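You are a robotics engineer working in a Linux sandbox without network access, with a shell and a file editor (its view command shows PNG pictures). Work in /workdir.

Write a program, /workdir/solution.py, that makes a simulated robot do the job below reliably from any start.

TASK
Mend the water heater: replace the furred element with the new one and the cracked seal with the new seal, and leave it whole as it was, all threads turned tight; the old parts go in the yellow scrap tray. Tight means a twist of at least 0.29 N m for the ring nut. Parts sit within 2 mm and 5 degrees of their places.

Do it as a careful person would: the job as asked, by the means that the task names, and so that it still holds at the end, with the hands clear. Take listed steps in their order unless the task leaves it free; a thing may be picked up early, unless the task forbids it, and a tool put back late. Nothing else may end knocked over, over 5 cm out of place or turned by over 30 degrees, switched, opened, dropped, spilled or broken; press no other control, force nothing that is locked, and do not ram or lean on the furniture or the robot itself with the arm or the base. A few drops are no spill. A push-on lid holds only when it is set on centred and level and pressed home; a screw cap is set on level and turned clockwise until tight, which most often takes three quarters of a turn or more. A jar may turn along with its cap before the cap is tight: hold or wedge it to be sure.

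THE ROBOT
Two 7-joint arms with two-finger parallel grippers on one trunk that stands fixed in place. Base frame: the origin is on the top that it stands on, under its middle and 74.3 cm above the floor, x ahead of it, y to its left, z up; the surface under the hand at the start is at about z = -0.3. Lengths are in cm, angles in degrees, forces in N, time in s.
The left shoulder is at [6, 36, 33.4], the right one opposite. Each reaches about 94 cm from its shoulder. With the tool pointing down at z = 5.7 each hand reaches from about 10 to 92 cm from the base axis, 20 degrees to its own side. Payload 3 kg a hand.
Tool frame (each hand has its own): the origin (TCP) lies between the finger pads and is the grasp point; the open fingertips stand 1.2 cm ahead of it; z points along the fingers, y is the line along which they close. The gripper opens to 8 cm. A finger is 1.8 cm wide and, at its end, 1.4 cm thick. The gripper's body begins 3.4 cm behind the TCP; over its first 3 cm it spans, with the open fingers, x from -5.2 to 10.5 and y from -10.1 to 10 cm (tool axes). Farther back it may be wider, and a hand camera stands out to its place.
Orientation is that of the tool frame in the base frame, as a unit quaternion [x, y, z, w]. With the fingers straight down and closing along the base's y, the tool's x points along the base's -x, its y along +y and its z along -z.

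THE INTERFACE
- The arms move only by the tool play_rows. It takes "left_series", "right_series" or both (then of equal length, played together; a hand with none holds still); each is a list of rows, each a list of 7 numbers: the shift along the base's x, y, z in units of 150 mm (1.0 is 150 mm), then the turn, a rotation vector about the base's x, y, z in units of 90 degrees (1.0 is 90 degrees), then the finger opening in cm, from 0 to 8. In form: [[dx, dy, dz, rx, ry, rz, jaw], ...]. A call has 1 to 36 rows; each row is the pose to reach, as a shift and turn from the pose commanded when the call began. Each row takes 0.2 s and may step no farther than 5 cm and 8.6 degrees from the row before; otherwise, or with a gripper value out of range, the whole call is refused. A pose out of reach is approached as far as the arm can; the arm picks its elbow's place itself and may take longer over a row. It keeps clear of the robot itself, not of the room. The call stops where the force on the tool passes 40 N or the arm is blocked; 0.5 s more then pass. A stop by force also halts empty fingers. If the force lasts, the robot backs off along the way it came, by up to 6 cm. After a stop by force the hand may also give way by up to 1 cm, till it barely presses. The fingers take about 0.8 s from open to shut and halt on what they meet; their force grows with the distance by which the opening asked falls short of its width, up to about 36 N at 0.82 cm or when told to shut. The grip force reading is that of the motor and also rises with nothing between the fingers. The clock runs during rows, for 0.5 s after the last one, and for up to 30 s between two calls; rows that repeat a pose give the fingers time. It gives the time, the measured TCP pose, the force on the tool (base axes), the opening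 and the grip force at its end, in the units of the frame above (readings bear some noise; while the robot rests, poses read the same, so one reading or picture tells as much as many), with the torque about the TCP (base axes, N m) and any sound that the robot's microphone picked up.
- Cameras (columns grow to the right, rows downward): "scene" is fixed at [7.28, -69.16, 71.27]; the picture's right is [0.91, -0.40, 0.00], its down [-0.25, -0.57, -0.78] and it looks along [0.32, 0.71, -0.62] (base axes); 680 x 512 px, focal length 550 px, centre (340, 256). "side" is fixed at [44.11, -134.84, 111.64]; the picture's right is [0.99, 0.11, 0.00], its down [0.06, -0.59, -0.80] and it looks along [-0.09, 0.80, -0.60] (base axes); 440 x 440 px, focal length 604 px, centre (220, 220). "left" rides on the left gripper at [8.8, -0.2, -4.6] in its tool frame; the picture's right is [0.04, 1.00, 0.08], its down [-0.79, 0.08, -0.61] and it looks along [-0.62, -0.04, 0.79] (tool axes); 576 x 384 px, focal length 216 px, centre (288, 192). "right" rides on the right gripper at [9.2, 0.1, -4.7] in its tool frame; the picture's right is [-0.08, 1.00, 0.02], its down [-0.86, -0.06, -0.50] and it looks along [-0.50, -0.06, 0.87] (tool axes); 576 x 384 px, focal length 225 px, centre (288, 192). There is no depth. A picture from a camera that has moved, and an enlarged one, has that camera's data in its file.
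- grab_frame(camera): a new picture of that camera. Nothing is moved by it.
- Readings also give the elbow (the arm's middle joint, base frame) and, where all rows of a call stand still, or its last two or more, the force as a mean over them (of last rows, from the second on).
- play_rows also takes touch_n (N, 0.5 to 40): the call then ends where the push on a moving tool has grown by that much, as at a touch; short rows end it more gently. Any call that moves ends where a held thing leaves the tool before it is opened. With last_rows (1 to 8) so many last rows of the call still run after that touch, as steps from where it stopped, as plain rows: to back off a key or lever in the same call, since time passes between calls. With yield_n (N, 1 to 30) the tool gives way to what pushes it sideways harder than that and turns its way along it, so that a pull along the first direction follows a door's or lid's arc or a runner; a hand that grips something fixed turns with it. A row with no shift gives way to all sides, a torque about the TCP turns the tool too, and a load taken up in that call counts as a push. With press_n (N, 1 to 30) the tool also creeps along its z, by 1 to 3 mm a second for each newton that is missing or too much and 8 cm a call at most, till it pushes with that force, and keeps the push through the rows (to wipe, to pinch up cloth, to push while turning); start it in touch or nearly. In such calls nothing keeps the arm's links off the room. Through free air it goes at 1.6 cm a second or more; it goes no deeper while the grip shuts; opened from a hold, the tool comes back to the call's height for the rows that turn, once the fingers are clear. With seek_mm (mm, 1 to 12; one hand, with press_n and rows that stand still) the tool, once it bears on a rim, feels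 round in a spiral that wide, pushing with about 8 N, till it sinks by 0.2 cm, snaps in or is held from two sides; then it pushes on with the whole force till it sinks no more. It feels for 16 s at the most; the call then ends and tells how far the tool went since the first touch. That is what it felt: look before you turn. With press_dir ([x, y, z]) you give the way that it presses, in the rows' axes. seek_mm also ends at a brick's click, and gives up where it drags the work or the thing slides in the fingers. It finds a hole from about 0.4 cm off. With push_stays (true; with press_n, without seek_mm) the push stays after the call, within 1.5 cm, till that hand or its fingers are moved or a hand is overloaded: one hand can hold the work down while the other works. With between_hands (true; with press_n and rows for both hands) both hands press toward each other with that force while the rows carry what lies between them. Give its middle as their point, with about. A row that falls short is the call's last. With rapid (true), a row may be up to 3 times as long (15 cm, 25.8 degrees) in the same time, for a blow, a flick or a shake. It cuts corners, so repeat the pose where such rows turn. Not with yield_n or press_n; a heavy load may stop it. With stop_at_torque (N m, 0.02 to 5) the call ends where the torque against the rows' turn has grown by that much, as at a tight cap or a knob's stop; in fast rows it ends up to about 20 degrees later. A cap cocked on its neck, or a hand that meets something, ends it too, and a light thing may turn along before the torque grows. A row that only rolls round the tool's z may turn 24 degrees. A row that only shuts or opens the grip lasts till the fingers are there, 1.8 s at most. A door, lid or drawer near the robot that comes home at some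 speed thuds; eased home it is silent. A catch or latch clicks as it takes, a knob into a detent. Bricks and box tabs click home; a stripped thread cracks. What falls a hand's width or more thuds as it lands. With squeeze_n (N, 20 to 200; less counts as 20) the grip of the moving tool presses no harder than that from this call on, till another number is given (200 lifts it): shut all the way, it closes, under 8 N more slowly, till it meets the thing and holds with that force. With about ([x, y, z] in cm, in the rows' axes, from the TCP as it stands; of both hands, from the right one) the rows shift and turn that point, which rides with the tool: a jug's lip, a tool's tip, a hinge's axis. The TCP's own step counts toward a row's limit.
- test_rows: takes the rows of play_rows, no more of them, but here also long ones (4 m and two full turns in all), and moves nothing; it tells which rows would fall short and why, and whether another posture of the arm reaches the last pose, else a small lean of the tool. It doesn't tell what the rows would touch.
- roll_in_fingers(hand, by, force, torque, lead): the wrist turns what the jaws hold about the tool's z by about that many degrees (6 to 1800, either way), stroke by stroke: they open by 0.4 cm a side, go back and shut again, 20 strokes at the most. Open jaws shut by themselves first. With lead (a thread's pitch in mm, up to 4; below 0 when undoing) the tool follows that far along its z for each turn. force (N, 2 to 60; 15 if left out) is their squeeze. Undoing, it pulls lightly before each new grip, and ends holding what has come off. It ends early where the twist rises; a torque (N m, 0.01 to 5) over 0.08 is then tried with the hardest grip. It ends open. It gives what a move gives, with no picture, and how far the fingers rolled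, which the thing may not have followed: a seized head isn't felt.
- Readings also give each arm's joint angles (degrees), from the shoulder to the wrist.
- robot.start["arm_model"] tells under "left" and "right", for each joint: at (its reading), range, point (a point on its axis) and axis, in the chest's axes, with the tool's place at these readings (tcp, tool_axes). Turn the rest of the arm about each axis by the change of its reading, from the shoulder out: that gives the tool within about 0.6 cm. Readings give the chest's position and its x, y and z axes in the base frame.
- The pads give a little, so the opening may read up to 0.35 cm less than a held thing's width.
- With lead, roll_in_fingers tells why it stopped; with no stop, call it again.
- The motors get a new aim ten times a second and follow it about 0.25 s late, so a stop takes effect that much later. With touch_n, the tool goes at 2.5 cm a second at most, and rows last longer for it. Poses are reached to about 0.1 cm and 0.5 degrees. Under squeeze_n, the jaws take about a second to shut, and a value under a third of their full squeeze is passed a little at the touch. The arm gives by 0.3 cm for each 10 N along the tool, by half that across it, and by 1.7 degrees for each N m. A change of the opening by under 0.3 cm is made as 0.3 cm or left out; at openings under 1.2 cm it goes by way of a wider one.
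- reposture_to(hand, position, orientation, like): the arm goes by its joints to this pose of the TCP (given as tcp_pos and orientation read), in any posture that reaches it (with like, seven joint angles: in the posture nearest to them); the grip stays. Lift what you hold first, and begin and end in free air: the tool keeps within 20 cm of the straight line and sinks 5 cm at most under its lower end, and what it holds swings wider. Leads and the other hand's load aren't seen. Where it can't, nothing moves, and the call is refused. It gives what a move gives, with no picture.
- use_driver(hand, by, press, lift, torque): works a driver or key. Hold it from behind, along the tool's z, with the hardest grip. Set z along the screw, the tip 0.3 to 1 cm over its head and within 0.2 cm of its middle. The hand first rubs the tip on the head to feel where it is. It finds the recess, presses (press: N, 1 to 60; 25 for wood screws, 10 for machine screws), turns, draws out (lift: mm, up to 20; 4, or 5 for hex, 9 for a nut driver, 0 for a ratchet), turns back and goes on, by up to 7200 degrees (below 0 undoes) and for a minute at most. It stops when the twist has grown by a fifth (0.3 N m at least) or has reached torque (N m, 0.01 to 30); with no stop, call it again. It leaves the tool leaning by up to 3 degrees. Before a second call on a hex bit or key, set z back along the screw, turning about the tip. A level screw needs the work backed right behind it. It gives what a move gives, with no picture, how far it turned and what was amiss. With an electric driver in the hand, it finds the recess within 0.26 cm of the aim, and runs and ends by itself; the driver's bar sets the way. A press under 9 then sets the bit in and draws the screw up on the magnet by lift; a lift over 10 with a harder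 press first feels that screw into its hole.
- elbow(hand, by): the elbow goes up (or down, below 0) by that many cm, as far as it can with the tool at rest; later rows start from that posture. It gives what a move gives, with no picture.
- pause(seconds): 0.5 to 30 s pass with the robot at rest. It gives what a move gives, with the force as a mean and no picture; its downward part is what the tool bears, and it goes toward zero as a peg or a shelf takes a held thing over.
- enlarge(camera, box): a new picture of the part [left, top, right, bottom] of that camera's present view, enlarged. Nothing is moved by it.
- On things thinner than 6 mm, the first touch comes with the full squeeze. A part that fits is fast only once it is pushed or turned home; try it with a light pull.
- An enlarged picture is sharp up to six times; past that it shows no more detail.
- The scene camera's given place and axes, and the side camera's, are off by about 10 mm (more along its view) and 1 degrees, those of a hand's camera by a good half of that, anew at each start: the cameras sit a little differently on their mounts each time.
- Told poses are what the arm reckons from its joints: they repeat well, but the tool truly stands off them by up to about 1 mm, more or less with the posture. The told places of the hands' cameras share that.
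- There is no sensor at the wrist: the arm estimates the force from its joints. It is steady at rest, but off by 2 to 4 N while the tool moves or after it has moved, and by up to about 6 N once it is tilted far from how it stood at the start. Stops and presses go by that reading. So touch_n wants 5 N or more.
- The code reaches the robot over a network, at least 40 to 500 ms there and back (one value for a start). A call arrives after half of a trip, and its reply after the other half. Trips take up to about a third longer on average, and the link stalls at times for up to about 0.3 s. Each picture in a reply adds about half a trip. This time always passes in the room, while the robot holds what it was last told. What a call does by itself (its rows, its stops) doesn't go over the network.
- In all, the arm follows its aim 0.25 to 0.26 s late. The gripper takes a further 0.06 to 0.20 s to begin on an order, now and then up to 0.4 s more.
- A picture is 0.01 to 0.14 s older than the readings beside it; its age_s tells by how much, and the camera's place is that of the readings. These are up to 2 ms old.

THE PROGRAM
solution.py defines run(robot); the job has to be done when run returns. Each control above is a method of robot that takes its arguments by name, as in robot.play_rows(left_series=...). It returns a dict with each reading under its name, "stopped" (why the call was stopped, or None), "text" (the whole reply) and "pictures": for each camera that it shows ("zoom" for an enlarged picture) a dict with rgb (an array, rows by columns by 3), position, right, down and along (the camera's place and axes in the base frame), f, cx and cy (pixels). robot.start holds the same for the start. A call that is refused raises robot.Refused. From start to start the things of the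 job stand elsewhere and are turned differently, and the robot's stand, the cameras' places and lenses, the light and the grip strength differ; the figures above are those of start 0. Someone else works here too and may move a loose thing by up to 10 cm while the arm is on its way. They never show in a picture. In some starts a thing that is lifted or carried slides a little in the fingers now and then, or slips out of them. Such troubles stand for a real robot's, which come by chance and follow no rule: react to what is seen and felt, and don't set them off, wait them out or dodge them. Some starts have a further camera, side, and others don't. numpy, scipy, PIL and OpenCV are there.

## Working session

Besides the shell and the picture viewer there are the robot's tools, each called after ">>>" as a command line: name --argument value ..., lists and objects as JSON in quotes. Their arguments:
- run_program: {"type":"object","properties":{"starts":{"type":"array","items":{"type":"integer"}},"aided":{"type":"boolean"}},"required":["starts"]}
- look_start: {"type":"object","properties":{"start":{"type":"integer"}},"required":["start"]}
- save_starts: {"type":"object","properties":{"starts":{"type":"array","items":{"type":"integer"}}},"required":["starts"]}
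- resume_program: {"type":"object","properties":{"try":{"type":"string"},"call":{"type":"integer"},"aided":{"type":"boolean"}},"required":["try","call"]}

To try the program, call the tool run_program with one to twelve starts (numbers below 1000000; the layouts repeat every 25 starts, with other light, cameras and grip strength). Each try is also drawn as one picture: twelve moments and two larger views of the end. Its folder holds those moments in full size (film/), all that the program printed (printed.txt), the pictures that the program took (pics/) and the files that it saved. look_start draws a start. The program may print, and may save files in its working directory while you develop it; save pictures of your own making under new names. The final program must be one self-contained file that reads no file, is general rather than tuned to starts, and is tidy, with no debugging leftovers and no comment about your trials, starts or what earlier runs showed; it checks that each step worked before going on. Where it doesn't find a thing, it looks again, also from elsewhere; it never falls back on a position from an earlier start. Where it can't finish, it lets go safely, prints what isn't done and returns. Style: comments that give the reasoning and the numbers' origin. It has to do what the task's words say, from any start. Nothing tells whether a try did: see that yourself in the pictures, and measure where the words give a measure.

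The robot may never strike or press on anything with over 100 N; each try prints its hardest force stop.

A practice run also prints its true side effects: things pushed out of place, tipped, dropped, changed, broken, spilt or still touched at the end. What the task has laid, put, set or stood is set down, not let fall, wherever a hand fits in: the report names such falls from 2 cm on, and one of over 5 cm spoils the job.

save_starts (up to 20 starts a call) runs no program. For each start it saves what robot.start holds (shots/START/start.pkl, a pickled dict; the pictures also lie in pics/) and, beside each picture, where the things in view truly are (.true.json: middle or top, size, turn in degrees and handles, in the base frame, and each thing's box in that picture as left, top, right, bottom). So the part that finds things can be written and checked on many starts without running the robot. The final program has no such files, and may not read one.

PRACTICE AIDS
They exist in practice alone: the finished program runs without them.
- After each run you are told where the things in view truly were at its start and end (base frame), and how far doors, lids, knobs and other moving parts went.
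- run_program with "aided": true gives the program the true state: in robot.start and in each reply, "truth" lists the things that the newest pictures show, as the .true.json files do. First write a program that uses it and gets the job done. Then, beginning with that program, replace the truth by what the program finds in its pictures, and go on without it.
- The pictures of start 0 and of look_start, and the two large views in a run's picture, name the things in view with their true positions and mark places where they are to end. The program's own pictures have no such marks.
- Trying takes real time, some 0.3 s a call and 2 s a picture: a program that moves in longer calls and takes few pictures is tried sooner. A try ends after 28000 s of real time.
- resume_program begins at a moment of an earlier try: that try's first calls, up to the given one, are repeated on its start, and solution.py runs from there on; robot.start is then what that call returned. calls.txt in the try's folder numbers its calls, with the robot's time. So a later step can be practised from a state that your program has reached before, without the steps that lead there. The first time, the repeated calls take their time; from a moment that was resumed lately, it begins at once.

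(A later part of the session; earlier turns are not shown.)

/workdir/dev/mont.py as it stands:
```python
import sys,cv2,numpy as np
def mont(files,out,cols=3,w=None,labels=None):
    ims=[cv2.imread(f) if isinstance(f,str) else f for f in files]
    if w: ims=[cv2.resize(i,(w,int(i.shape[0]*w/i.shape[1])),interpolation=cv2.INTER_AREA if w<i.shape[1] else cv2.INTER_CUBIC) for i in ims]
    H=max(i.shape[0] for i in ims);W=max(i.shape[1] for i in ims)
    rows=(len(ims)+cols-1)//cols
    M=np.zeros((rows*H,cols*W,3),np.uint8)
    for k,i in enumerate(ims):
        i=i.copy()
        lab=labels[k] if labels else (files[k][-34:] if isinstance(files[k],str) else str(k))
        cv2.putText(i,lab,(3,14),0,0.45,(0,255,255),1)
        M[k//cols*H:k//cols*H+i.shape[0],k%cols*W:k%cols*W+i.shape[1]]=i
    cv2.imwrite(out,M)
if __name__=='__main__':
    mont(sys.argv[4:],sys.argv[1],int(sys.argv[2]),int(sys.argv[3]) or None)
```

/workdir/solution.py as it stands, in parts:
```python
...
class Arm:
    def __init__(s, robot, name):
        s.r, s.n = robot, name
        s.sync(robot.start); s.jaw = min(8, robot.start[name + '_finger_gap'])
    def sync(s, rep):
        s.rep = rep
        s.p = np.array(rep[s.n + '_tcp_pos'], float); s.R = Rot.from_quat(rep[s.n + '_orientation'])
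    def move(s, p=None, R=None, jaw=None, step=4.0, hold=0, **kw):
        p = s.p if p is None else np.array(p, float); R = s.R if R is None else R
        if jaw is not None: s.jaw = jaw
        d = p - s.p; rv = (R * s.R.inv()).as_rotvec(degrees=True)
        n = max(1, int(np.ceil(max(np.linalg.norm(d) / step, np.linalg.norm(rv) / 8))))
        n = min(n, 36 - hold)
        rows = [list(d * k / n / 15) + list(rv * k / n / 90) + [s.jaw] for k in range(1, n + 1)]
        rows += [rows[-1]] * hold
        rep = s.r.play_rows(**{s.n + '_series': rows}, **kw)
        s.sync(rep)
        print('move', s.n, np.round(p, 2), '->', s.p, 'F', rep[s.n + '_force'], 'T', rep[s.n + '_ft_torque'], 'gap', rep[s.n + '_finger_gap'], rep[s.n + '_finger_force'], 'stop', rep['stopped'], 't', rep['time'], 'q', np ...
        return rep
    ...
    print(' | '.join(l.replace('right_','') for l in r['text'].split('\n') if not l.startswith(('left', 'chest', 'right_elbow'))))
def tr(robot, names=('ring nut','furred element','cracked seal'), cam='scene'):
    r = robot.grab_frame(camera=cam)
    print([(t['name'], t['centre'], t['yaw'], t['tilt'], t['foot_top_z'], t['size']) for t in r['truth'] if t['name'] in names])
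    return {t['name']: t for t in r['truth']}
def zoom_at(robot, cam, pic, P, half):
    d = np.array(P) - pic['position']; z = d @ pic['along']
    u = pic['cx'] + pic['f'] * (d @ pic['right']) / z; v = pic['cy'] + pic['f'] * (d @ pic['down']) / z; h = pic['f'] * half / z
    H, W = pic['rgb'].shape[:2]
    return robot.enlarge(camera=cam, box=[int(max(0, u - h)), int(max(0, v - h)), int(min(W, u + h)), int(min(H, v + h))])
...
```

```bash
cd /workdir && cat > dev/base.py <<'E'
import numpy as np, cv2, pickle
from scipy.spatial.transform import Rotation as Rot
DOWN = Rot.from_quat([0, 1, 0, 0])
def down(yaw=0.0, tilt=0.0):
    return Rot.from_euler('z', yaw, degrees=True) * DOWN * Rot.from_euler('y', tilt, degrees=True)

class Arm:
    def __init__(s, robot, name):
        s.r, s.n = robot, name; s.side = 1 if name == 'left' else -1
        s.sync(robot.start); s.jaw = min(8, robot.start[name + '_finger_gap']); s.quiet = False
    def sync(s, rep):
        s.rep = rep
        s.p = np.array(rep[s.n + '_tcp_pos'], float); s.R = Rot.from_quat(rep[s.n + '_orientation'])
    def split(s, p, R):
        q = (R * DOWN.inv()).as_quat(); yaw = np.degrees(2 * np.arctan2(q[2], q[3]))
        mid = np.degrees(np.arctan2(p[1] - 36 * s.side, p[0] - 6)) - 45 * s.side
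        yaw = (yaw - mid + 180) % 360 - 180 + mid
        return yaw, (down(yaw).inv() * R).as_rotvec(degrees=True)
    def rows(s, p, R, step):
        y0, s0 = s.split(s.p, s.R); y1, s1 = s.split(p, R)
        n = max(1, int(np.ceil(max(np.linalg.norm(p - s.p) / step, np.hypot(y1 - y0, np.linalg.norm(s1 - s0)) / 8.3))))
        n = min(n, 33)
        out = []; prev = np.zeros(3)
        for k in range(1, n + 1):
            t = k / n
            rv = (down(y0 + t * (y1 - y0)) * Rot.from_rotvec(s0 + t * (s1 - s0), degrees=True) * s.R.inv()).as_rotvec(degrees=True)
            out.append(list((p - s.p) * t / 15) + list(rv / 90) + [s.jaw])
        return out
    def move(s, p=None, R=None, jaw=None, step=4.0, hold=0, **kw):
        p = s.p if p is None else np.array(p, float); R = s.R if R is None else R
        if jaw is not None: s.jaw = jaw
        rows = s.rows(p, R, step); rows += [rows[-1]] * hold
        rep = s.r.play_rows(**{s.n + '_series': rows}, **kw)
        s.sync(rep); s.m = s.p; s.mR = s.R
        odd = [k for k in rep if 'reach' in k or 'sound' in k or 'heard' in k]
        if not s.quiet or odd or rep['stopped']:
            print(s.n[0], np.round(p, 2), '->', s.p, 'F', rep[s.n + '_force'], 'Tz', rep[s.n + '_ft_torque'][2], 'gap', rep[s.n + '_finger_gap'], rep[s.n + '_finger_force'], (rep['stopped'] or '')[:70], 'q', np.round(rep[s.n+'_joint angles']).astype(int), [(k, rep[k]) for k in odd])
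        if not rep['stopped'] and not odd and 'press_n' not in kw: s.p, s.R = p, R
        if any('reach' in k for k in odd): raise RuntimeError('short')
        return rep
    def test(s, p, R):
        return s.r.test_rows(**{s.n + '_series': s.rows(np.array(p, float), R, 4)})['text']
    def posture(s, p, R):
        az = np.degrees(np.arctan2(p[1] - 36 * s.side, p[0] - 6)); yaw, _ = s.split(p, R)
        r = s.r.reposture_to(hand=s.n, position=list(p), orientation=list(R.as_quat()), like=[-s.side * az, 0, 0, 120, 0, 60, s.side * (yaw - az)]); s.sync(r)
        print('posture', s.n, s.p, np.round(r[s.n+'_joint angles']).astype(int), r[s.n + '_elbow'])
def short(r, hand='right'):
    other = 'left' if hand == 'right' else 'right'
    print(' | '.join(l.replace(hand + '_','') for l in r['text'].split('\n') if not l.startswith((other, 'chest', hand + '_elbow'))))
def tr(robot, names=('ring nut','furred element','cracked seal'), cam='scene'):
    r = robot.grab_frame(camera=cam)
    print([(t['name'], t['centre'], t['yaw'], t['tilt'], t['foot_top_z']) for t in r['truth'] if t['name'] in names])
    return {t['name']: t for t in r['truth']}
def zoom_at(robot, cam, pic, P, half):
    d = np.array(P) - pic['position']; z = d @ pic['along']
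    u = pic['cx'] + pic['f'] * (d @ pic['right']) / z; v = pic['cy'] + pic['f'] * (d @ pic['down']) / z; h = pic['f'] * half / z
    H, W = pic['rgb'].shape[:2]
    return robot.enlarge(camera=cam, box=[int(max(0, u - h)), int(max(0, v - h)), int(min(W, u + h)), int(min(H, v + h))])
E
cat dev/base.py > solution.py; cat >> solution.py <<'E'
def run(robot):
    a = Arm(robot, 'right'); a.jaw = 0
    b = Arm(robot, 'left')
    b.posture([38, 40, 62], down(-45))
    a.move([34, 5, 24]); a.move([25, 27, 24], down(50)); a.move([25, 27, 14], down(50))
    for p in ([28, 38, 2], [33, 38, 2], [33, 38, 30], [16, 18, 2], [16, 22, 2]): print(p, a.test(p, down(50)))
    a.move([25, 5, 24], down(0)); a.move([20, 5, 2.0]); a.move(jaw=1.5); a.move([20, 5, 24]); a.move([34, -15, 30], jaw=8)
    for p in ([24.3, -16.7, 10], [24.3, -16.7, 1.5], [21.3, -27.7, 10], [28, -16, 1.5]): print(p, a.test(p, down(50)))
    a.posture([34, -58, 55], down(0))
    b.move([34, 5, 35], down(-90)); b.move([25, -20, 30], down(-90))
    for p in ([13.5, -6.8, 1.5], [17.9, -28.8, 10], [16, -20.5, 1.5], [24.9, -36.5, 9], [21.3, -27.7, 1.5]):
        for y in (20, -60, -150): print(p, y, b.test(p, down(y))[-150:])
E
```

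```text
(no output)
```

>>> resume_program --try "011_start0" --call 75 --aided true

```text
start 0: the program ran to its end; ended at 240 s after 36 calls; force stops 0; side effects: none; picture: runs/012_start0/film.png
truly, at the start (base frame, cm): new seal middle [21.3, -27.7, 0.1], turned -154.0 degrees; new element middle [24.3, -16.7, 5.7], turned 133.0 degrees; ring nut middle [34.1, 2.6, 11.6], turned -91.0 degrees; furred element middle [34.1, 2.6, 10.1], turned -91.0 degrees; yellow scrap tray top [28.9, 22.1, 0.1], turned -80.0 degrees; leaflet middle [57.1, 29.4, 13.2], turned -84.0 degrees; element stand middle [44.1, -21.7, 4.2], turned -4.0 degrees
truly, at the end (base frame, cm): new seal middle [21.3, -27.7, 0.1], turned -154.0 degrees; new element middle [24.3, -16.7, 5.7], turned 133.0 degrees; ring nut middle [36.0, -33.0, 1.3], turned -90.0 degrees; furred element middle [30.0, 19.0, 6.0], turned -91.0 degrees; cracked seal middle [20.0, 2.9, 0.1], turned -91.0 degrees; element stand middle [44.1, -21.7, 4.2], turned -4.0 degrees
end (1 is at the shoulder); short by 3.9 cm and 7.0 degrees; no clear posture reaches the last pose from here; it does with the tool turned by [-15.0, -1.0, 0.0] degrees about the base axes)
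[28, -16, 1.5] every row is in reach
posture right [ 33.99 -57.96  55.06] [-37 -34  -1 119   0  95 -37] [-2.72, -29.5, 64.2]
l [34.  5. 35.] -> [33.97  4.92 35.02] F [-0.3, 0.7, 0.8] Tz -0.06 gap 7.99 0.0  q [ 16 -27  29 140  14  65 -54] []
l [ 25. -20.  30.] -> [ 25.05 -20.1   30.01] F [0.4, 0.6, 0.3] Tz -0.08 gap 7.99 0.1  q [ 24  14  50 111 -13  60 -10] []
[13.5, -6.8, 1.5] 20 every row is in reach
[13.5, -6.8, 1.5] -60 every row is in reach
[13.5, -6.8, 1.5] -150 every row is in reach
[17.9, -28.8, 10] 20  cm and 8.0 degrees; no clear posture reaches the last pose from here; it does with the tool turned by [-27.0, 13.0, 0.0] degrees about the base axes)
[17.9, -28.8, 10] -60 ort: row 1, 2, 3, 4, 5, 6 (row 1: the arm would meet the other arm; short by 1.2 cm and 2.0 degrees; no clear posture reaches the last pose from here)
[17.9, -28.8, 10] -150 6 cm and 4.0 degrees; no clear posture reaches the last pose from here; it does with the tool turned by [-7.0, 13.0, 0.0] degrees about the base axes)
[16, -20.5, 1.5] 20  8, 9, 10, 11, 12, 13, 14 (row 2: the arm would meet the other arm; short by 1.3 cm and 5.0 degrees; another posture of the arm reaches the last pose)
[16, -20.5, 1.5] -60 4 cm and 1.0 degrees; no clear posture reaches the last pose from here; it does with the tool turned by [-7.0, 13.0, 0.0] degrees about the base axes)
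[16, -20.5, 1.5] -150 every row is in reach
[24.9, -36.5, 9] 20  cm and 8.0 degrees; no clear posture reaches the last pose from here; it does with the tool turned by [-27.0, 13.0, 0.0] degrees about the base axes)
[24.9, -36.5, 9] -60 9 cm and 1.0 degrees; no clear posture reaches the last pose from here; it does with the tool turned by [-14.0, 4.0, 0.0] degrees about the base axes)
[24.9, -36.5, 9] -150  cm and 2.0 degrees; no clear posture reaches the last pose from here; it does with the tool turned by [-13.0, -7.0, 0.0] degrees about the base axes)
[21.3, -27.7, 1.5] 20  cm and 6.0 degrees; no clear posture reaches the last pose from here; it does with the tool turned by [-27.0, 13.0, 0.0] degrees about the base axes)
[21.3, -27.7, 1.5] -60  cm and 2.0 degrees; no clear posture reaches the last pose from here; it does with the tool turned by [-15.0, 26.0, 0.0] degrees about the base axes)
[21.3, -27.7, 1.5] -150 every row is in reach
```

```bash
cd /workdir; d=$(ls -d runs/* | tail -1); cut -c1-260 $d/printed.txt | head -26
```

```text
posture left [37.98 40.06 62.  ] [ -6 -35  -1 108   0 106 -52] [-5.09, 34.9, 64.09]
r [34.  5. 24.] -> [33.98  4.98 24.04] F [0.3, -0.4, -0.3] Tz -0.04 gap 0.43 36.2  q [ 50  -2   5 135   0  46  55] []
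r [25. 27. 24.] -> [24.98 27.   24.03] F [1.2, -1.3, 0.2] Tz -0.16 gap 0.43 35.2  q [ 62  24  13 100  -6  57  27] []
r [25. 27. 14.] -> [24.98 26.97 14.04] F [0.9, -0.3, 0.2] Tz -0.11 gap 0.43 36.0  q [ 62  33  12 102  -9  46  29] []
[28, 38, 2] every row is in reach
[33, 38, 2] every row is in reach
[33, 38, 30] every row is in reach
[16, 18, 2] right hand would fall short: row 2, 3, 4, 5 (row 2: the arm would meet the robot's body; short by 2.8 cm and 0.0 degrees; another posture of the arm reaches the last pose)
[16, 22, 2] right hand would fall short: row 1, 2, 3, 4 (row 1: the arm would meet the robot's body; short by 0.6 cm and 0.0 degrees; no clear posture reaches the last pose from here; it does with the tool turned by [19.0, 23.0, 0.0] degrees about the base axe
r [25.  5. 24.] -> [24.99  5.   23.9 ] F [0.3, 0.3, -0.9] Tz -0.08 gap 0.43 36.2  q [ 57  -9   8 144   2  45  64] []
r [20.  5.  2.] -> [20.    4.98  2.  ] F [0.8, -1.3, 0.5] Tz 0.05 gap 0.43 36.3  q [ 64  23   5 147 -12  10  80] []
r [20.  5.  2.] -> [19.99  4.97  2.01] F [0.9, -1.3, 0.5] Tz 0.06 gap 1.51 0.0  q [ 64  23   5 147 -12  10  80] []
r [20.  5. 24.] -> [20.03  4.93 24.03] F [0.0, 0.2, -0.3] Tz -0.16 gap 1.51 0.0  q [ 58 -12  14 147   4  45  68] []
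r [ 34. -15.  30.] -> [ 33.98 -15.03  29.98] F [0.8, -0.5, -1.0] Tz -0.13 gap 7.99 0.1  q [ 46 -34  -9 156  -6  58  42] []
[24.3, -16.7, 10] every row is in reach
[24.3, -16.7, 1.5] every row is in reach
[21.3, -27.7, 10] right hand would fall short: row 5, 6, 7 (row 5: joint 2, 4 at its end (1 is at the shoulder); short by 3.9 cm and 7.0 degrees; no clear posture reaches the last pose from here; it does with the tool turned by [-15.0, -1.0, 0.0] degrees about
[28, -16, 1.5] every row is in reach
posture right [ 33.99 -57.96  55.06] [-37 -34  -1 119   0  95 -37] [-2.72, -29.5, 64.2]
l [34.  5. 35.] -> [33.97  4.92 35.02] F [-0.3, 0.7, 0.8] Tz -0.06 gap 7.99 0.0  q [ 16 -27  29 140  14  65 -54] []
l [ 25. -20.  30.] -> [ 25.05 -20.1   30.01] F [0.4, 0.6, 0.3] Tz -0.08 gap 7.99 0.1  q [ 24  14  50 111 -13  60 -10] []
[13.5, -6.8, 1.5] 20 every row is in reach
[13.5, -6.8, 1.5] -60 every row is in reach
[13.5, -6.8, 1.5] -150 every row is in reach
[17.9, -28.8, 10] 20  cm and 8.0 degrees; no clear posture reaches the last pose from here; it does with the tool turned by [-27.0, 13.0, 0.0] degrees about the base axes)
[17.9, -28.8, 10] -60 ort: row 1, 2, 3, 4, 5, 6 (row 1: the arm would meet the other arm; short by 1.2 cm and 2.0 degrees; no clear posture reaches the last pose from here)
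```

```bash
cd /workdir && tail -1 runs/012_start0/calls.txt; cat dev/base.py > solution.py; cat >> solution.py <<'E'
def run(robot):
    a = Arm(robot, 'right'); b = Arm(robot, 'left'); b.quiet = True
    sc = robot.grab_frame(camera='scene')['pictures']['scene']
    R = down(-150); ey = R.apply([0, 1, 0])
    c = np.array([21.3, -27.7, 0.0]); off = -2.17 * ey
    print(ey)
    b.move([30, -25, 28], R); b.move([30, -30, 12], R, jaw=2)
    b.move(c + off + [0, 0, 5], R)
    b.quiet = False
    b.move(c + off + [0, 0, 1.8], R, step=1)
    b.move(c + off + [0, 0, 0.3], R, step=.1, touch_n=6)
    b.move(b.p + [0, 0, .5], hold=2)
    b.move(jaw=0)
    b.move(b.p + [0, 0, 3], step=1)
    tr(robot, ['new seal', 'new element'], 'left')
    b.quiet = True
    b.move([30, -30, 12], R); b.move([30, -25, 28], R)
    R = down(-20); ey = R.apply([0, 1, 0]); off = -2.17 * ey
    H = np.array([34.1, 2.6, 0])
    b.move(H + off + [0, 0, 20], R)
    b.move(H + off + [0, 0, 14.2], R, step=1, hold=2)
    T = tr(robot, ['new seal'], 'left')
    p = robot.grab_frame(camera='left')['pictures']['left']
    zoom_at(robot, 'left', p, [34.1, 2.6, 12], 4)
    b.quiet = False
    d = H - T['new seal']['centre']; d[2] = 0
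    b.move(b.p + d, hold=2)
    b.move(b.p + [0, 0, -2], step=.1, touch_n=6)
    T = tr(robot, ['new seal'], 'left')
    b.move(jaw=1.5)
    b.move(b.p + [0, 0, 4], step=1)
    T = tr(robot, ['new seal'], 'left')
    p = robot.grab_frame(camera='left')['pictures']['left']
    zoom_at(robot, 'left', p, [34.1, 2.6, 11.5], 4)
    b.move(b.p + [0, 0, 10])
E
```

```text
111 240.1 s test_rows
```

>>> resume_program --try "012_start0" --call 96 --aided true

```text
start 0: the program ran to its end; ended at 272 s after 26 calls; force stops 0; side effects: none; picture: runs/013_start0/film.png
truly, at the start (base frame, cm): new seal middle [21.3, -27.7, 0.1], turned -154.0 degrees; new element middle [24.3, -16.7, 5.7], turned 133.0 degrees; ring nut middle [34.1, 2.6, 11.6], turned -91.0 degrees; furred element middle [34.1, 2.6, 10.1], turned -91.0 degrees; yellow scrap tray top [28.9, 22.1, 0.1], turned -80.0 degrees; leaflet middle [57.1, 29.4, 13.2], turned -84.0 degrees; element stand middle [44.1, -21.7, 4.2], turned -4.0 degrees
truly, at the end (base frame, cm): new seal middle [34.1, 2.6, 11.6], turned -23.0 degrees; new element middle [24.3, -16.7, 5.7], turned 133.0 degrees; ring nut middle [36.0, -33.0, 1.3], turned -90.0 degrees; furred element middle [30.0, 19.0, 6.0], turned -91.0 degrees; cracked seal middle [20.0, 2.9, 0.1], turned -91.0 degrees; yellow scrap tray top [28.9, 22.1, 0.1], turned -80.0 degrees; yellow scrap tray middle [28.9, 22.1, 1.1], turned -80.0 degrees; element stand middle [44.1, -21.7, 4.2], turned -4.0 degrees; leaflet middle [57.1, 29.4, 13.2], turned -84.0 degrees
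[ 0.5       -0.8660254  0.       ]
l [ 20.22 -25.82   1.8 ] -> [ 20.2  -25.81   1.82] F [0.5, 0.9, 0.6] Tz -0.15 gap 1.98 0.0  q [ 42  52  37 103 -46  42 -46] []
l [ 20.22 -25.82   0.3 ] -> [ 20.25 -25.83   0.91] F [0.8, 0.4, 1.0] Tz -0.04 gap 1.98 0.0 stopped in row 13 (left hand): the force on the tool changed by as muc q [ 42  53  36 102 -46  41 -45] []
l [ 20.25 -25.83   1.41] -> [ 20.21 -25.82   1.37] F [0.8, 0.9, -0.3] Tz -0.04 gap 1.98 0.2  q [ 42  53  37 102 -46  41 -45] []
l [ 20.25 -25.83   1.41] -> [ 20.21 -25.82   1.38] F [0.7, 1.2, 0.2] Tz -0.06 gap 0.43 36.0  q [ 42  53  37 102 -46  41 -45] []
l [ 20.25 -25.83   4.41] -> [ 20.19 -25.77   4.36] F [1.1, 1.4, -0.3] Tz -0.23 gap 0.43 36.3  q [ 41  49  39 104 -44  43 -46] []
[('new seal', [21.3, -27.6, 3.1], -153.0, 0, [2.7, 3.6]), ('new element', [24.3, -16.7, 5.7], 133.0, 0, [-0.3, 11.6])]
[('new seal', [34.0, 2.6, 13.0], -23.0, 0, [12.5, 13.4])]
l [33.46  0.56 14.2 ] -> [33.37  0.57 14.16] F [-0.2, 0.4, 0.3] Tz -0.05 gap 0.43 35.8  q [ 10   5  42 148  -7  29  37] []
l [33.46  0.56 12.2 ] -> [33.46  0.56 12.82] F [0.9, 0.9, 0.6] Tz 0.05 gap 0.43 35.5 stopped in row 18 (left hand): the force on the tool changed by as muc q [ 10   8  40 147 -11  27  40] []
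[('new seal', [34.1, 2.6, 11.6], -23.0, 1, [11.1, 12.1])]
l [33.46  0.56 12.82] -> [33.46  0.57 12.81] F [1.5, 1.4, -0.1] Tz 0.07 gap 1.51 0.1  q [ 10   8  40 147 -11  27  40] []
l [33.46  0.56 16.82] -> [33.32  0.6  16.8 ] F [-0.3, 1.5, -0.3] Tz -0.13 gap 1.51 0.1  q [ 10  -1  43 147   0  33  32] []
[('new seal', [34.1, 2.6, 11.6], -23.0, 1, [11.1, 12.1])]
l [33.46  0.56 26.82] -> [33.36  0.63 26.84] F [0.2, 1.7, 0.3] Tz -0.12 gap 1.51 0.0  q [ 13 -16  39 142  13  51  22] []
```

```bash
cd /workdir && d=$(ls -d runs/* | tail -1); python3 dev/mont.py /tmp/m.png 3 0 $d/pics/*zoom.png
```

```text
(no output)
```

View /tmp/m.png

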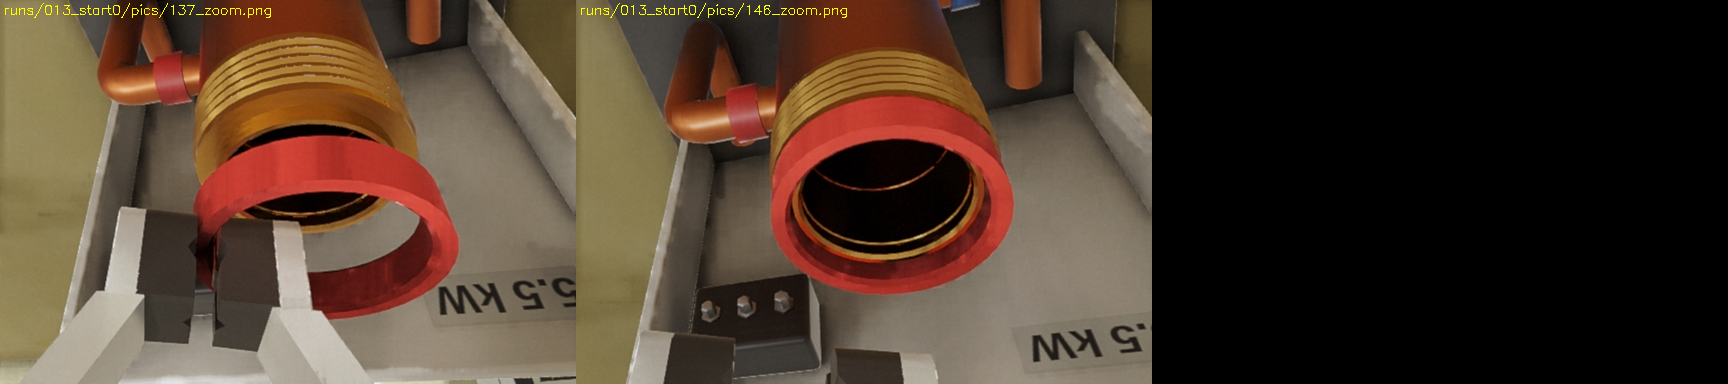

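```bash
cd /workdir && tail -1 runs/013_start0/calls.txt; cat dev/base.py > solution.py; cat >> solution.py <<'E'
def run(robot):
    a = Arm(robot, 'right'); b = Arm(robot, 'left'); a.quiet = True
    sc = robot.grab_frame(camera='scene')['pictures']['scene']
    b.posture([38, 40, 62], down(-45))
    a.posture([40, -20, 35], down(0))
    R = down(44)
    a.move([24.3, -16.7, 22], R); a.move([24.3, -16.7, 10.0], R, step=1, hold=2); a.quiet = False
    a.move(jaw=0); a.quiet = True
    a.move([24.3, -16.7, 28], R)
    a.move([34.1, 2.6, 28], down(0)); a.move([34.1, 2.6, 23], hold=2)
    T = tr(robot, ['new seal', 'new element'], 'right')
    p = robot.grab_frame(camera='right')['pictures']['right']
    zoom_at(robot, 'right', p, [34.1, 2.6, 17], 6)
    a.quiet = False
    a.move([34.1, 2.6, 13.5], step=.3, touch_n=6)
    T = tr(robot, ['new seal', 'new element'], 'right')
    a.move(jaw=8); a.quiet = True
    a.move([34.1, 2.6, 25]); a.move([36, -33, 25]); a.move([36, -33, 8])
    p = robot.grab_frame(camera='right')['pictures']['right']
    zoom_at(robot, 'right', p, [36, -33, 2], 5)
    a.move([36, -33, 2.6], step=1, hold=2); a.move(jaw=0)
    a.move([36, -33, 25]); a.move([34.1, 2.6, 25]); a.move([34.1, 2.6, 20], hold=2)
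    T = tr(robot, ['ring nut', 'new element'], 'right')
    p = robot.grab_frame(camera='right')['pictures']['right']
    zoom_at(robot, 'right', p, [34.1, 2.6, 17], 6)
    a.quiet = False
    a.move([34.1, 2.6, 13], step=.3, touch_n=6)
    T = tr(robot, ['ring nut', 'new element'], 'right')
    for k in range(3):
        r = robot.roll_in_fingers(hand='right', by=1800, lead=3, force=30, torque=0.5); short(r); a.sync(r)
        T = tr(robot, ['ring nut', 'new element', 'new seal'], 'right')
        if r['stopped']: break
    a.jaw = 8
    a.move(a.p + [0, 0, 15])
E
```

```text
122 272.1 s play_rows
```

>>> resume_program --try "013_start0" --call 122 --aided true

```text
start 0: the program ran to its end; ended at 424 s after 35 calls; force stops 0; side effects: none; picture: runs/014_start0/film.png
truly, at the start (base frame, cm): new seal middle [21.3, -27.7, 0.1], turned -154.0 degrees; new element middle [24.3, -16.7, 5.7], turned 133.0 degrees; ring nut middle [34.1, 2.6, 11.6], turned -91.0 degrees; furred element middle [34.1, 2.6, 10.1], turned -91.0 degrees; yellow scrap tray top [28.9, 22.1, 0.1], turned -80.0 degrees; leaflet middle [57.1, 29.4, 13.2], turned -84.0 degrees; element stand middle [44.1, -21.7, 4.2], turned -4.0 degrees
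truly, at the end (base frame, cm): new seal middle [34.2, 2.6, 11.6], turned -23.0 degrees; new element middle [34.1, 2.6, 10.1], turned 89.0 degrees; ring nut middle [34.1, 2.6, 11.5], turned 69.0 degrees; furred element middle [30.0, 19.0, 6.0], turned -91.0 degrees; cracked seal middle [20.0, 2.9, 0.1], turned -91.0 degrees; yellow scrap tray top [28.9, 22.1, 0.1], turned -80.0 degrees; yellow scrap tray middle [28.9, 22.1, 1.1], turned -80.0 degrees; element stand middle [44.1, -21.7, 4.2], turned -4.0 degrees; leaflet middle [57.1, 29.4, 13.2], turned -84.0 degrees
posture left [37.97 40.07 62.04] [ -6 -35  -1 108   0 106 -52] [-5.19, 35.0, 64.09]
posture right [ 39.99 -19.96  34.94] [ 24 -31   1 147   0  65  25] [-2.7, -39.7, 64.71]
r [ 24.3 -16.7  10. ] -> [ 24.3  -16.75  10.05] F [0.0, -0.6, 1.3] Tz -0.11 gap 2.77 35.8  q [-14 -53  88 172  82  54 -48] []
[('new seal', [34.1, 2.6, 11.6], -23.0, 1, [11.1, 12.1]), ('new element', [34.1, 2.6, 18.7], 89.0, 0, [12.7, 24.7])]
r [34.1  2.6 13.5] -> [34.08  2.56 14.48] F [0.2, 0.2, -2.0] Tz 0.01 gap 2.77 35.9 stopped in row 31 (right hand): the force on the tool changed by as mu q [-43 -52  97 136  66  59  10] []
[('new seal', [34.2, 2.6, 11.6], -23.0, 0, [11.1, 12.1]), ('new element', [34.1, 2.6, 10.1], 89.0, 0, [4.1, 16.1])]
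r [34.08  2.56 14.48] -> [34.1   2.56 14.48] F [0.2, 0.4, -0.3] Tz 0.02 gap 7.99 0.1  q [-43 -52  97 136  66  59  10] []
[('new element', [34.1, 2.6, 10.1], 89.0, 0, [4.1, 16.0]), ('ring nut', [34.1, 2.6, 18.6], -90.0, 0, [17.0, 20.2])]
r [34.1  2.6 13. ] -> [34.12  2.6  13.95] F [0.2, -0.3, 1.6] Tz -0.02 gap 5.87 35.8 stopped in row 23 (right hand): the force on the tool changed by as mu q [-44 -48 100 137  64  56  12] []
[('new element', [34.1, 2.6, 10.1], 89.0, 0, [4.1, 16.0]), ('ring nut', [34.1, 2.6, 12.6], -90.0, 0, [11.0, 14.2])]
time: 383.9 | tcp_pos: [34.05, 2.63, 13.16] | orientation: [0.18, 0.984, 0.004, 0.003] | force: [0.3, -0.8, 1.3] | mean force: [0.49, -1.03, 1.19] | ft_torque: [-0.13, 0.11, -0.06] | finger_gap: 7.38 | finger_force: 0.0 | joint angles: [-45.8, -42.9, 102.9, 137.4, 60.4, 49.5, 34.2] | fingers rolled: 920.0 | strokes: 6
[('new seal', [34.2, 2.6, 11.6], -23.0, 0, [11.1, 12.1]), ('new element', [34.1, 2.6, 10.1], 89.0, 0, [4.1, 16.0]), ('ring nut', [34.1, 2.6, 11.8], 70.0, 0, [10.2, 13.4])]
time: 422.4 | tcp_pos: [34.14, 2.59, 12.9] | orientation: [-0.009, 1.0, 0.0, 0.003] | force: [0.4, 0.2, 0.5] | mean force: [0.1, 0.25, 0.58] | ft_torque: [-0.14, 0.11, 0.06] | finger_gap: 7.42 | finger_force: 0.1 | joint angles: [-48.7, -36.8, 106.3, 137.9, 54.3, 44.6, 15.8] | fingers rolled: 369.0 | strokes: 4 | stopped: the twist at the wrist rose to the torque asked for
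[('new seal', [34.2, 2.6, 11.6], -23.0, 0, [11.1, 12.1]), ('new element', [34.1, 2.6, 10.1], 89.0, 0, [4.1, 16.0]), ('ring nut', [34.1, 2.6, 11.5], 69.0, 0, [9.9, 13.1])]
r [34.14  2.59 27.9 ] -> [34.1   2.58 27.93] F [1.1, 0.7, -1.0] Tz -0.05 gap 7.99 0.0  q [-27 -37  75 134  40  63  23] []
```

```bash
cd /workdir && tail -6 runs/014_start0/calls.txt; cat dev/base.py > solution.py; cat >> solution.py <<'E'
def run(robot):
    a = Arm(robot, 'right'); a.quiet = True
    a.move(R=down(170), jaw=8)
    a.move(jaw=0, squeeze_n=200)
    y = 170
    for k in range(4):
        y -= 50
        r = a.move(a.p - [0, 0, .3 * 50 / 360], down(y))
        print(y, r['right_ft_torque'], r['right_force'])
    a.move(jaw=8); a.move(R=down(170)); a.move(jaw=0); y = 170
    for k in range(26):
        s = 50 if k < 2 else 5
        y -= s
        r = a.move(a.p - [0, 0, .3 * s / 360], down(y))
        T = {t['name']: t for t in r['truth']}['ring nut']
        print(y, round(a.split(a.m, a.mR)[0], 1), r['right_ft_torque'][2], r['right_force'][2], T['yaw'], T['centre'][2], [l for l in r['text'].split('\n') if 'sound' in l or 'heard' in l or 'crack' in l])
    r = robot.pause(seconds=1); short(r)
    a.move(jaw=8)
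    r = robot.pause(seconds=1); short(r)
    a.move(a.p + [0, 0, 15])
E
```

```text
152 321.3 s grab_frame
153 383.9 s roll_in_fingers
154 384.1 s grab_frame
155 422.4 s roll_in_fingers
156 422.5 s grab_frame
157 424.0 s play_rows
```

>>> resume_program --try "014_start0" --call 154 --aided true

```text
start 0: the program ran to its end; ended at 439 s after 39 calls; force stops 0; side effects: none; picture: runs/015_start0/film.png
truly, at the start (base frame, cm): new seal middle [21.3, -27.7, 0.1], turned -154.0 degrees; new element middle [24.3, -16.7, 5.7], turned 133.0 degrees; ring nut middle [34.1, 2.6, 11.6], turned -91.0 degrees; furred element middle [34.1, 2.6, 10.1], turned -91.0 degrees; yellow scrap tray top [28.9, 22.1, 0.1], turned -80.0 degrees; leaflet middle [57.1, 29.4, 13.2], turned -84.0 degrees; element stand middle [44.1, -21.7, 4.2], turned -4.0 degrees
truly, at the end (base frame, cm): new seal middle [34.2, 2.6, 11.6], turned -24.0 degrees; new element middle [34.1, 2.6, 10.1], turned 87.0 degrees; ring nut middle [34.1, 2.6, 11.5], turned 59.0 degrees; furred element middle [30.0, 19.0, 6.0], turned -91.0 degrees; cracked seal middle [20.0, 2.9, 0.1], turned -91.0 degrees; yellow scrap tray top [28.9, 22.1, 0.1], turned -80.0 degrees; yellow scrap tray middle [28.9, 22.1, 1.1], turned -80.0 degrees; element stand middle [44.1, -21.7, 4.2], turned -4.0 degrees; leaflet middle [57.1, 29.4, 13.2], turned -84.0 degrees
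120 [-0.16, 0.1, 0.02] [1.4, 0.5, 0.8]
70 [-0.09, 0.09, 0.13] [2.1, 0.0, 1.3]
20 [-0.17, 0.24, 0.06] [5.7, 1.7, 0.6]
-30 [-0.28, 0.28, -0.01] [5.0, -0.7, 0.2]
120 120.0 0.05 0.0 179.0 11.6 []
70 69.9 0.04 2.1 129.0 11.5 []
65 65.3 0.0 0.3 124.0 11.5 []
60 60.2 -0.05 0.4 119.0 11.5 []
55 55.0 -0.09 1.2 114.0 11.5 []
50 50.2 0.05 1.1 109.0 11.5 []
45 45.2 0.05 0.1 104.0 11.5 []
40 40.2 -0.1 1.0 99.0 11.5 []
35 35.2 0.06 -0.2 94.0 11.5 []
30 30.3 -0.01 -1.1 89.0 11.5 []
25 25.1 0.08 0.4 84.0 11.5 []
20 20.0 0.05 1.0 79.0 11.5 []
15 14.9 0.09 1.3 74.0 11.5 []
10 10.0 0.03 0.8 69.0 11.5 []
5 6.0 0.53 1.1 65.0 11.5 []
0 1.0 0.6 0.5 63.0 11.5 []
-5 -3.8 0.4 1.4 63.0 11.5 []
-10 -9.3 0.27 -0.3 63.0 11.5 []
-15 -13.1 0.93 -0.2 62.0 11.5 []
-20 -17.8 1.06 0.7 60.0 11.5 []
-25 -23.2 0.94 0.2 60.0 11.5 []
-30 -28.4 0.75 1.3 60.0 11.5 []
-35 -33.7 0.52 1.5 59.0 11.5 []
-40 -39.2 0.32 0.4 59.0 11.5 []
-45 -44.4 0.06 -0.3 59.0 11.5 []
-50 -47.9 0.99 1.4 59.0 11.5 []
time: 434.3 | tcp_pos: [34.05, 2.69, 12.98] | orientation: [0.413, 0.911, 0.0, -0.001] | force: [-0.1, 2.8, 1.7] | mean force: [-0.99, 1.69, 2.14] | ft_torque: [-0.43, 0.55, 0.59] | finger_gap: 5.72 | finger_force: 30.8 | joint angles: [-45.4, -47.0, 101.9, 136.6, 63.5, 53.2, 60.5]
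time: 437.4 | tcp_pos: [34.05, 2.69, 12.97] | orientation: [0.413, 0.911, 0.001, -0.002] | force: [0.0, 0.2, 1.4] | mean force: [0.0, 0.16, 1.35] | ft_torque: [-0.14, -0.01, -0.01] | finger_gap: 7.99 | finger_force: 0.1 | joint angles: [-45.4, -46.9, 101.9, 136.6, 63.5, 53.2, 60.4]
```

```bash
cd /workdir && grep -n "" runs/015_start0/calls.txt | sed -n '174,178p'; cat dev/base.py > solution.py; cat >> solution.py <<'E'
def run(robot):
    a = Arm(robot, 'right'); a.quiet = True; a.jaw = 0
    y = a.split(a.p, a.R)[0]
    def show(r, tag=''):
        T = {t['name']: t for t in r['truth']}
        tz = [robot.pause(seconds=.5)['right_ft_torque'][2] for k in range(3)]
        print(tag, round(y, 1), round(a.split(a.m, a.mR)[0], 1), r['right_ft_torque'][2], tz, r['right_finger_gap'], T['ring nut']['yaw'], T['new element']['yaw'], [l for l in r['text'].split('\n') if 'sound' in l or 'heard' in l or 'crack' in l])
    for k in range(20):
        y -= 1
        show(a.move(a.p, down(y)))
        if k in (11, 13, 15, 19):
            show(a.move(jaw=7), 'open'); show(a.move(jaw=0), 'shut')
    for k in range(7):
        y += 2
        show(a.move(a.p, down(y)), 'back')
E
```

```text
174:174 420.0 s play_rows
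175:175 420.9 s play_rows
176:176 421.8 s play_rows
177:177 422.6 s play_rows
178:178 423.4 s play_rows
```

>>> resume_program --try "015_start0" --call 175 --aided true

```text
start 0: the program ran to its end; ended at 576 s after 140 calls; force stops 0; side effects: wj ht nut is still touched; picture: runs/016_start0/film.png
truly, at the start (base frame, cm): new seal middle [21.3, -27.7, 0.1], turned -154.0 degrees; new element middle [24.3, -16.7, 5.7], turned 133.0 degrees; ring nut middle [34.1, 2.6, 11.6], turned -91.0 degrees; furred element middle [34.1, 2.6, 10.1], turned -91.0 degrees; yellow scrap tray top [28.9, 22.1, 0.1], turned -80.0 degrees; leaflet middle [57.1, 29.4, 13.2], turned -84.0 degrees; element stand middle [44.1, -21.7, 4.2], turned -4.0 degrees
truly, at the end (base frame, cm): new element middle [34.1, 2.6, 10.1], turned 88.0 degrees; ring nut middle [34.1, 2.6, 11.5], turned 78.0 degrees; furred element middle [30.0, 19.0, 6.0], turned -91.0 degrees; cracked seal middle [20.0, 2.9, 0.1], turned -91.0 degrees; yellow scrap tray top [28.9, 22.1, 0.1], turned -80.0 degrees; yellow scrap tray middle [28.9, 22.1, 1.1], turned -80.0 degrees; element stand middle [44.1, -21.7, 4.2], turned -4.0 degrees; leaflet middle [57.1, 29.4, 13.2], turned -84.0 degrees
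 19.0 19.1 0.11 [0.02, 0.11, 0.03] 5.87 78.0 89.0 []
 18.0 18.1 0.1 [0.1, 0.11, 0.11] 5.87 77.0 89.0 []
 17.0 17.1 0.13 [0.07, 0.07, 0.08] 5.87 76.0 89.0 []
 16.0 16.1 0.12 [0.03, 0.11, 0.12] 5.87 75.0 89.0 []
 15.0 15.5 0.1 [0.1, 0.11, 0.04] 5.87 74.0 89.0 []
 14.0 14.4 0.04 [0.11, 0.08, 0.03] 5.87 73.0 89.0 []
 13.0 13.3 0.03 [0.04, 0.02, 0.04] 5.87 72.0 89.0 []
 12.0 12.3 0.01 [0.01, 0.03, 0.03] 5.87 71.0 89.0 []
 11.0 11.3 0.08 [0.02, 0.03, 0.08] 5.87 70.0 89.0 []
 10.0 10.1 0.05 [0.06, 0.05, 0.01] 5.87 69.0 89.0 []
 9.0 9.3 0.09 [0.07, 0.01, -0.02] 5.87 68.0 89.0 []
 8.0 8.4 0.23 [0.02, 0.04, 0.29] 5.87 67.0 89.0 []
open 8.0 8.1 0.05 [0.05, 0.05, 0.04] 6.95 66.0 89.0 []
shut 8.0 8.1 0.3 [0.3, -0.13, -0.09] 5.87 66.0 89.0 []
 7.0 7.6 0.44 [-0.06, -0.1, 0.4] 5.87 66.0 89.0 []
 6.0 6.8 0.53 [0.46, -0.11, -0.23] 5.87 65.0 89.0 []
open 6.0 6.4 0.02 [0.03, 0.03, 0.03] 6.95 65.0 89.0 []
shut 6.0 6.5 0.38 [-0.25, 0.32, -0.16] 5.87 65.0 89.0 []
 5.0 6.0 0.04 [0.01, -0.07, 0.43] 5.87 64.0 89.0 []
 4.0 5.0 0.35 [0.39, 0.45, 0.29] 5.87 64.0 89.0 []
open 4.0 4.0 0.02 [0.02, 0.02, 0.02] 6.95 64.0 88.0 []
shut 4.0 4.0 -0.31 [0.35, 0.36, 0.35] 5.87 64.0 88.0 []
 3.0 3.9 0.05 [-0.02, -0.09, 0.27] 5.87 64.0 88.0 []
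 2.0 2.7 0.42 [-0.24, -0.28, -0.31] 5.87 64.0 88.0 []
 1.0 2.1 0.47 [0.46, 0.37, 0.34] 5.87 64.0 88.0 []
 0.0 1.1 0.39 [-0.14, -0.21, -0.14] 5.87 64.0 88.0 []
open 0.0 0.5 0.04 [0.03, 0.03, 0.03] 6.95 63.0 88.0 []
shut 0.0 0.3 -0.34 [-0.24, -0.27, 0.21] 5.83 64.0 88.0 []
back 2.0 1.6 -0.4 [0.31, 0.34, 0.34] 5.83 65.0 88.0 []
back 4.0 4.2 0.05 [0.04, 0.1, 0.05] 5.83 68.0 88.0 []
back 6.0 6.2 0.0 [0.0, 0.06, 0.06] 5.83 70.0 88.0 []
back 8.0 8.3 0.1 [0.09, 0.17, 0.13] 5.83 72.0 88.0 []
back 10.0 10.1 0.11 [0.05, 0.14, 0.06] 5.83 74.0 88.0 []
back 12.0 12.2 0.01 [0.02, 0.01, 0.04] 5.83 76.0 88.0 []
back 14.0 14.1 0.1 [0.0, 0.09, 0.02] 5.83 78.0 88.0 []
```

```bash
cd /workdir && cat dev/base.py > solution.py; cat >> solution.py <<'E'
def run(robot):
    a = Arm(robot, 'right'); a.quiet = True
    a.move(jaw=0, squeeze_n=200)
    y = a.split(a.p, a.R)[0]
    for d in (1,1,1,1,1,1,1,83):
        y += d
        r = a.move(a.p + [0, 0, .3 * d / 360], down(y)); T = {t['name']: t for t in r['truth']}
        print(round(y), r['right_ft_torque'][2], T['ring nut']['yaw'], end='; ')
    a.move(jaw=8); a.move(a.p + [0, 0, 15])
E
```

```text
(no output)
```

>>> resume_program --try "014_start0" --call 156 --aided true

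```text
start 0: the program ran to its end; ended at 435 s after 11 calls; force stops 0; side effects: wj ht nut was turned back after it was tightened; picture: runs/017_start0/film.png
truly, at the start (base frame, cm): new seal middle [21.3, -27.7, 0.1], turned -154.0 degrees; new element middle [24.3, -16.7, 5.7], turned 133.0 degrees; ring nut middle [34.1, 2.6, 11.6], turned -91.0 degrees; furred element middle [34.1, 2.6, 10.1], turned -91.0 degrees; yellow scrap tray top [28.9, 22.1, 0.1], turned -80.0 degrees; leaflet middle [57.1, 29.4, 13.2], turned -84.0 degrees; element stand middle [44.1, -21.7, 4.2], turned -4.0 degrees
truly, at the end (base frame, cm): new element middle [34.1, 2.6, 10.1], turned 89.0 degrees; ring nut middle [34.1, 2.6, 11.6], turned 159.0 degrees; furred element middle [30.0, 19.0, 6.0], turned -91.0 degrees; cracked seal middle [20.0, 2.9, 0.1], turned -91.0 degrees; yellow scrap tray top [28.9, 22.1, 0.1], turned -80.0 degrees; yellow scrap tray middle [28.9, 22.1, 1.1], turned -80.0 degrees; element stand middle [44.1, -21.7, 4.2], turned -4.0 degrees; leaflet middle [57.1, 29.4, 13.2], turned -84.0 degrees
2 0.02 70.0; 3 0.01 71.0; 4 0.0 72.0; 5 -0.01 73.0; 6 0.0 74.0; 7 -0.01 75.0; 8 -0.05 76.0; 91 0.0 159.0;
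```

>>> resume_program --try "015_start0" --call 175 --aided true

```text
start 0: the program ran to its end; ended at 433 s after 11 calls; force stops 0; side effects: wj ht nut was turned back after it was tightened; picture: runs/018_start0/film.png
truly, at the start (base frame, cm): new seal middle [21.3, -27.7, 0.1], turned -154.0 degrees; new element middle [24.3, -16.7, 5.7], turned 133.0 degrees; ring nut middle [34.1, 2.6, 11.6], turned -91.0 degrees; furred element middle [34.1, 2.6, 10.1], turned -91.0 degrees; yellow scrap tray top [28.9, 22.1, 0.1], turned -80.0 degrees; leaflet middle [57.1, 29.4, 13.2], turned -84.0 degrees; element stand middle [44.1, -21.7, 4.2], turned -4.0 degrees
truly, at the end (base frame, cm): new element middle [34.1, 2.6, 10.1], turned 89.0 degrees; ring nut middle [34.1, 2.6, 11.6], turned 169.0 degrees; furred element middle [30.0, 19.0, 6.0], turned -91.0 degrees; cracked seal middle [20.0, 2.9, 0.1], turned -91.0 degrees; yellow scrap tray top [28.9, 22.1, 0.1], turned -80.0 degrees; yellow scrap tray middle [28.9, 22.1, 1.1], turned -80.0 degrees; element stand middle [44.1, -21.7, 4.2], turned -4.0 degrees; leaflet middle [57.1, 29.4, 13.2], turned -84.0 degrees
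21 0.09 79.0; 22 -0.03 80.0; 23 0.0 81.0; 24 0.09 82.0; 25 0.0 83.0; 26 0.01 85.0; 27 0.03 85.0; 110 0.08 169.0;
```

>>> resume_program --try "015_start0" --call 178 --aided true

```text
start 0: the program ran to its end; ended at 436 s after 11 calls; force stops 0; side effects: wj ht nut was turned back after it was tightened; picture: runs/019_start0/film.png
truly, at the start (base frame, cm): new seal middle [21.3, -27.7, 0.1], turned -154.0 degrees; new element middle [24.3, -16.7, 5.7], turned 133.0 degrees; ring nut middle [34.1, 2.6, 11.6], turned -91.0 degrees; furred element middle [34.1, 2.6, 10.1], turned -91.0 degrees; yellow scrap tray top [28.9, 22.1, 0.1], turned -80.0 degrees; leaflet middle [57.1, 29.4, 13.2], turned -84.0 degrees; element stand middle [44.1, -21.7, 4.2], turned -4.0 degrees
truly, at the end (base frame, cm): new element middle [34.1, 2.6, 10.1], turned 89.0 degrees; ring nut middle [34.1, 2.6, 11.6], turned 154.0 degrees; furred element middle [30.0, 19.0, 6.0], turned -91.0 degrees; cracked seal middle [20.0, 2.9, 0.1], turned -91.0 degrees; yellow scrap tray top [28.9, 22.1, 0.1], turned -80.0 degrees; yellow scrap tray middle [28.9, 22.1, 1.1], turned -80.0 degrees; element stand middle [44.1, -21.7, 4.2], turned -4.0 degrees; leaflet middle [57.1, 29.4, 13.2], turned -84.0 degrees
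7 -0.17 65.0; 8 -0.38 65.0; 9 -0.22 66.0; 10 0.0 67.0; 11 0.01 69.0; 12 -0.05 70.0; 13 -0.02 71.0; 96 0.03 154.0;
```

```bash
cd /workdir && cat > /tmp/a.py <<'E'
import pickle,glob,numpy as np,cv2,sys
sys.path.insert(0,'dev')
from mont import mont
from scipy.spatial.transform import Rotation as Rot
A=[];ims=[]
for f in sorted(glob.glob('shots/*/start.pkl')):
    d=pickle.load(open(f,'rb'))
    for h in ('left','right'):
        p=d['pictures'][h];R=Rot.from_quat(d[h+'_orientation']).inv()
        al=R.apply(p['along']);rt=R.apply(p['right'])
        A.append([*R.apply(p['position']-d[h+'_tcp_pos']),np.degrees(np.arctan2(-al[0],al[2])),al[1],rt[0],p['f'],p['cx'],p['cy'],*p['rgb'].shape[:2],*d[h+'_tcp_pos'],*d[h+'_orientation']])
    ims.append(d['pictures']['right']['rgb'][:,:,::-1].copy())
A=np.array(A);np.set_printoptions(suppress=True,precision=2,linewidth=200)
print(A.min(0));print(A.max(0))
mont(ims[:16],'/tmp/m.png',4,400)
E
python3 /tmp/a.py
```

```text
[  8.14  -0.7   -4.81  29.18  -0.07  -0.12 203.   288.   192.   384.   576.    40.88 -37.07  29.29  -0.     1.    -0.    -0.  ]
[  9.51   0.65  -4.05  38.93   0.07   0.12 257.1  288.   192.   384.   576.    65.42  53.32  41.8    0.     1.     0.     0.  ]
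```

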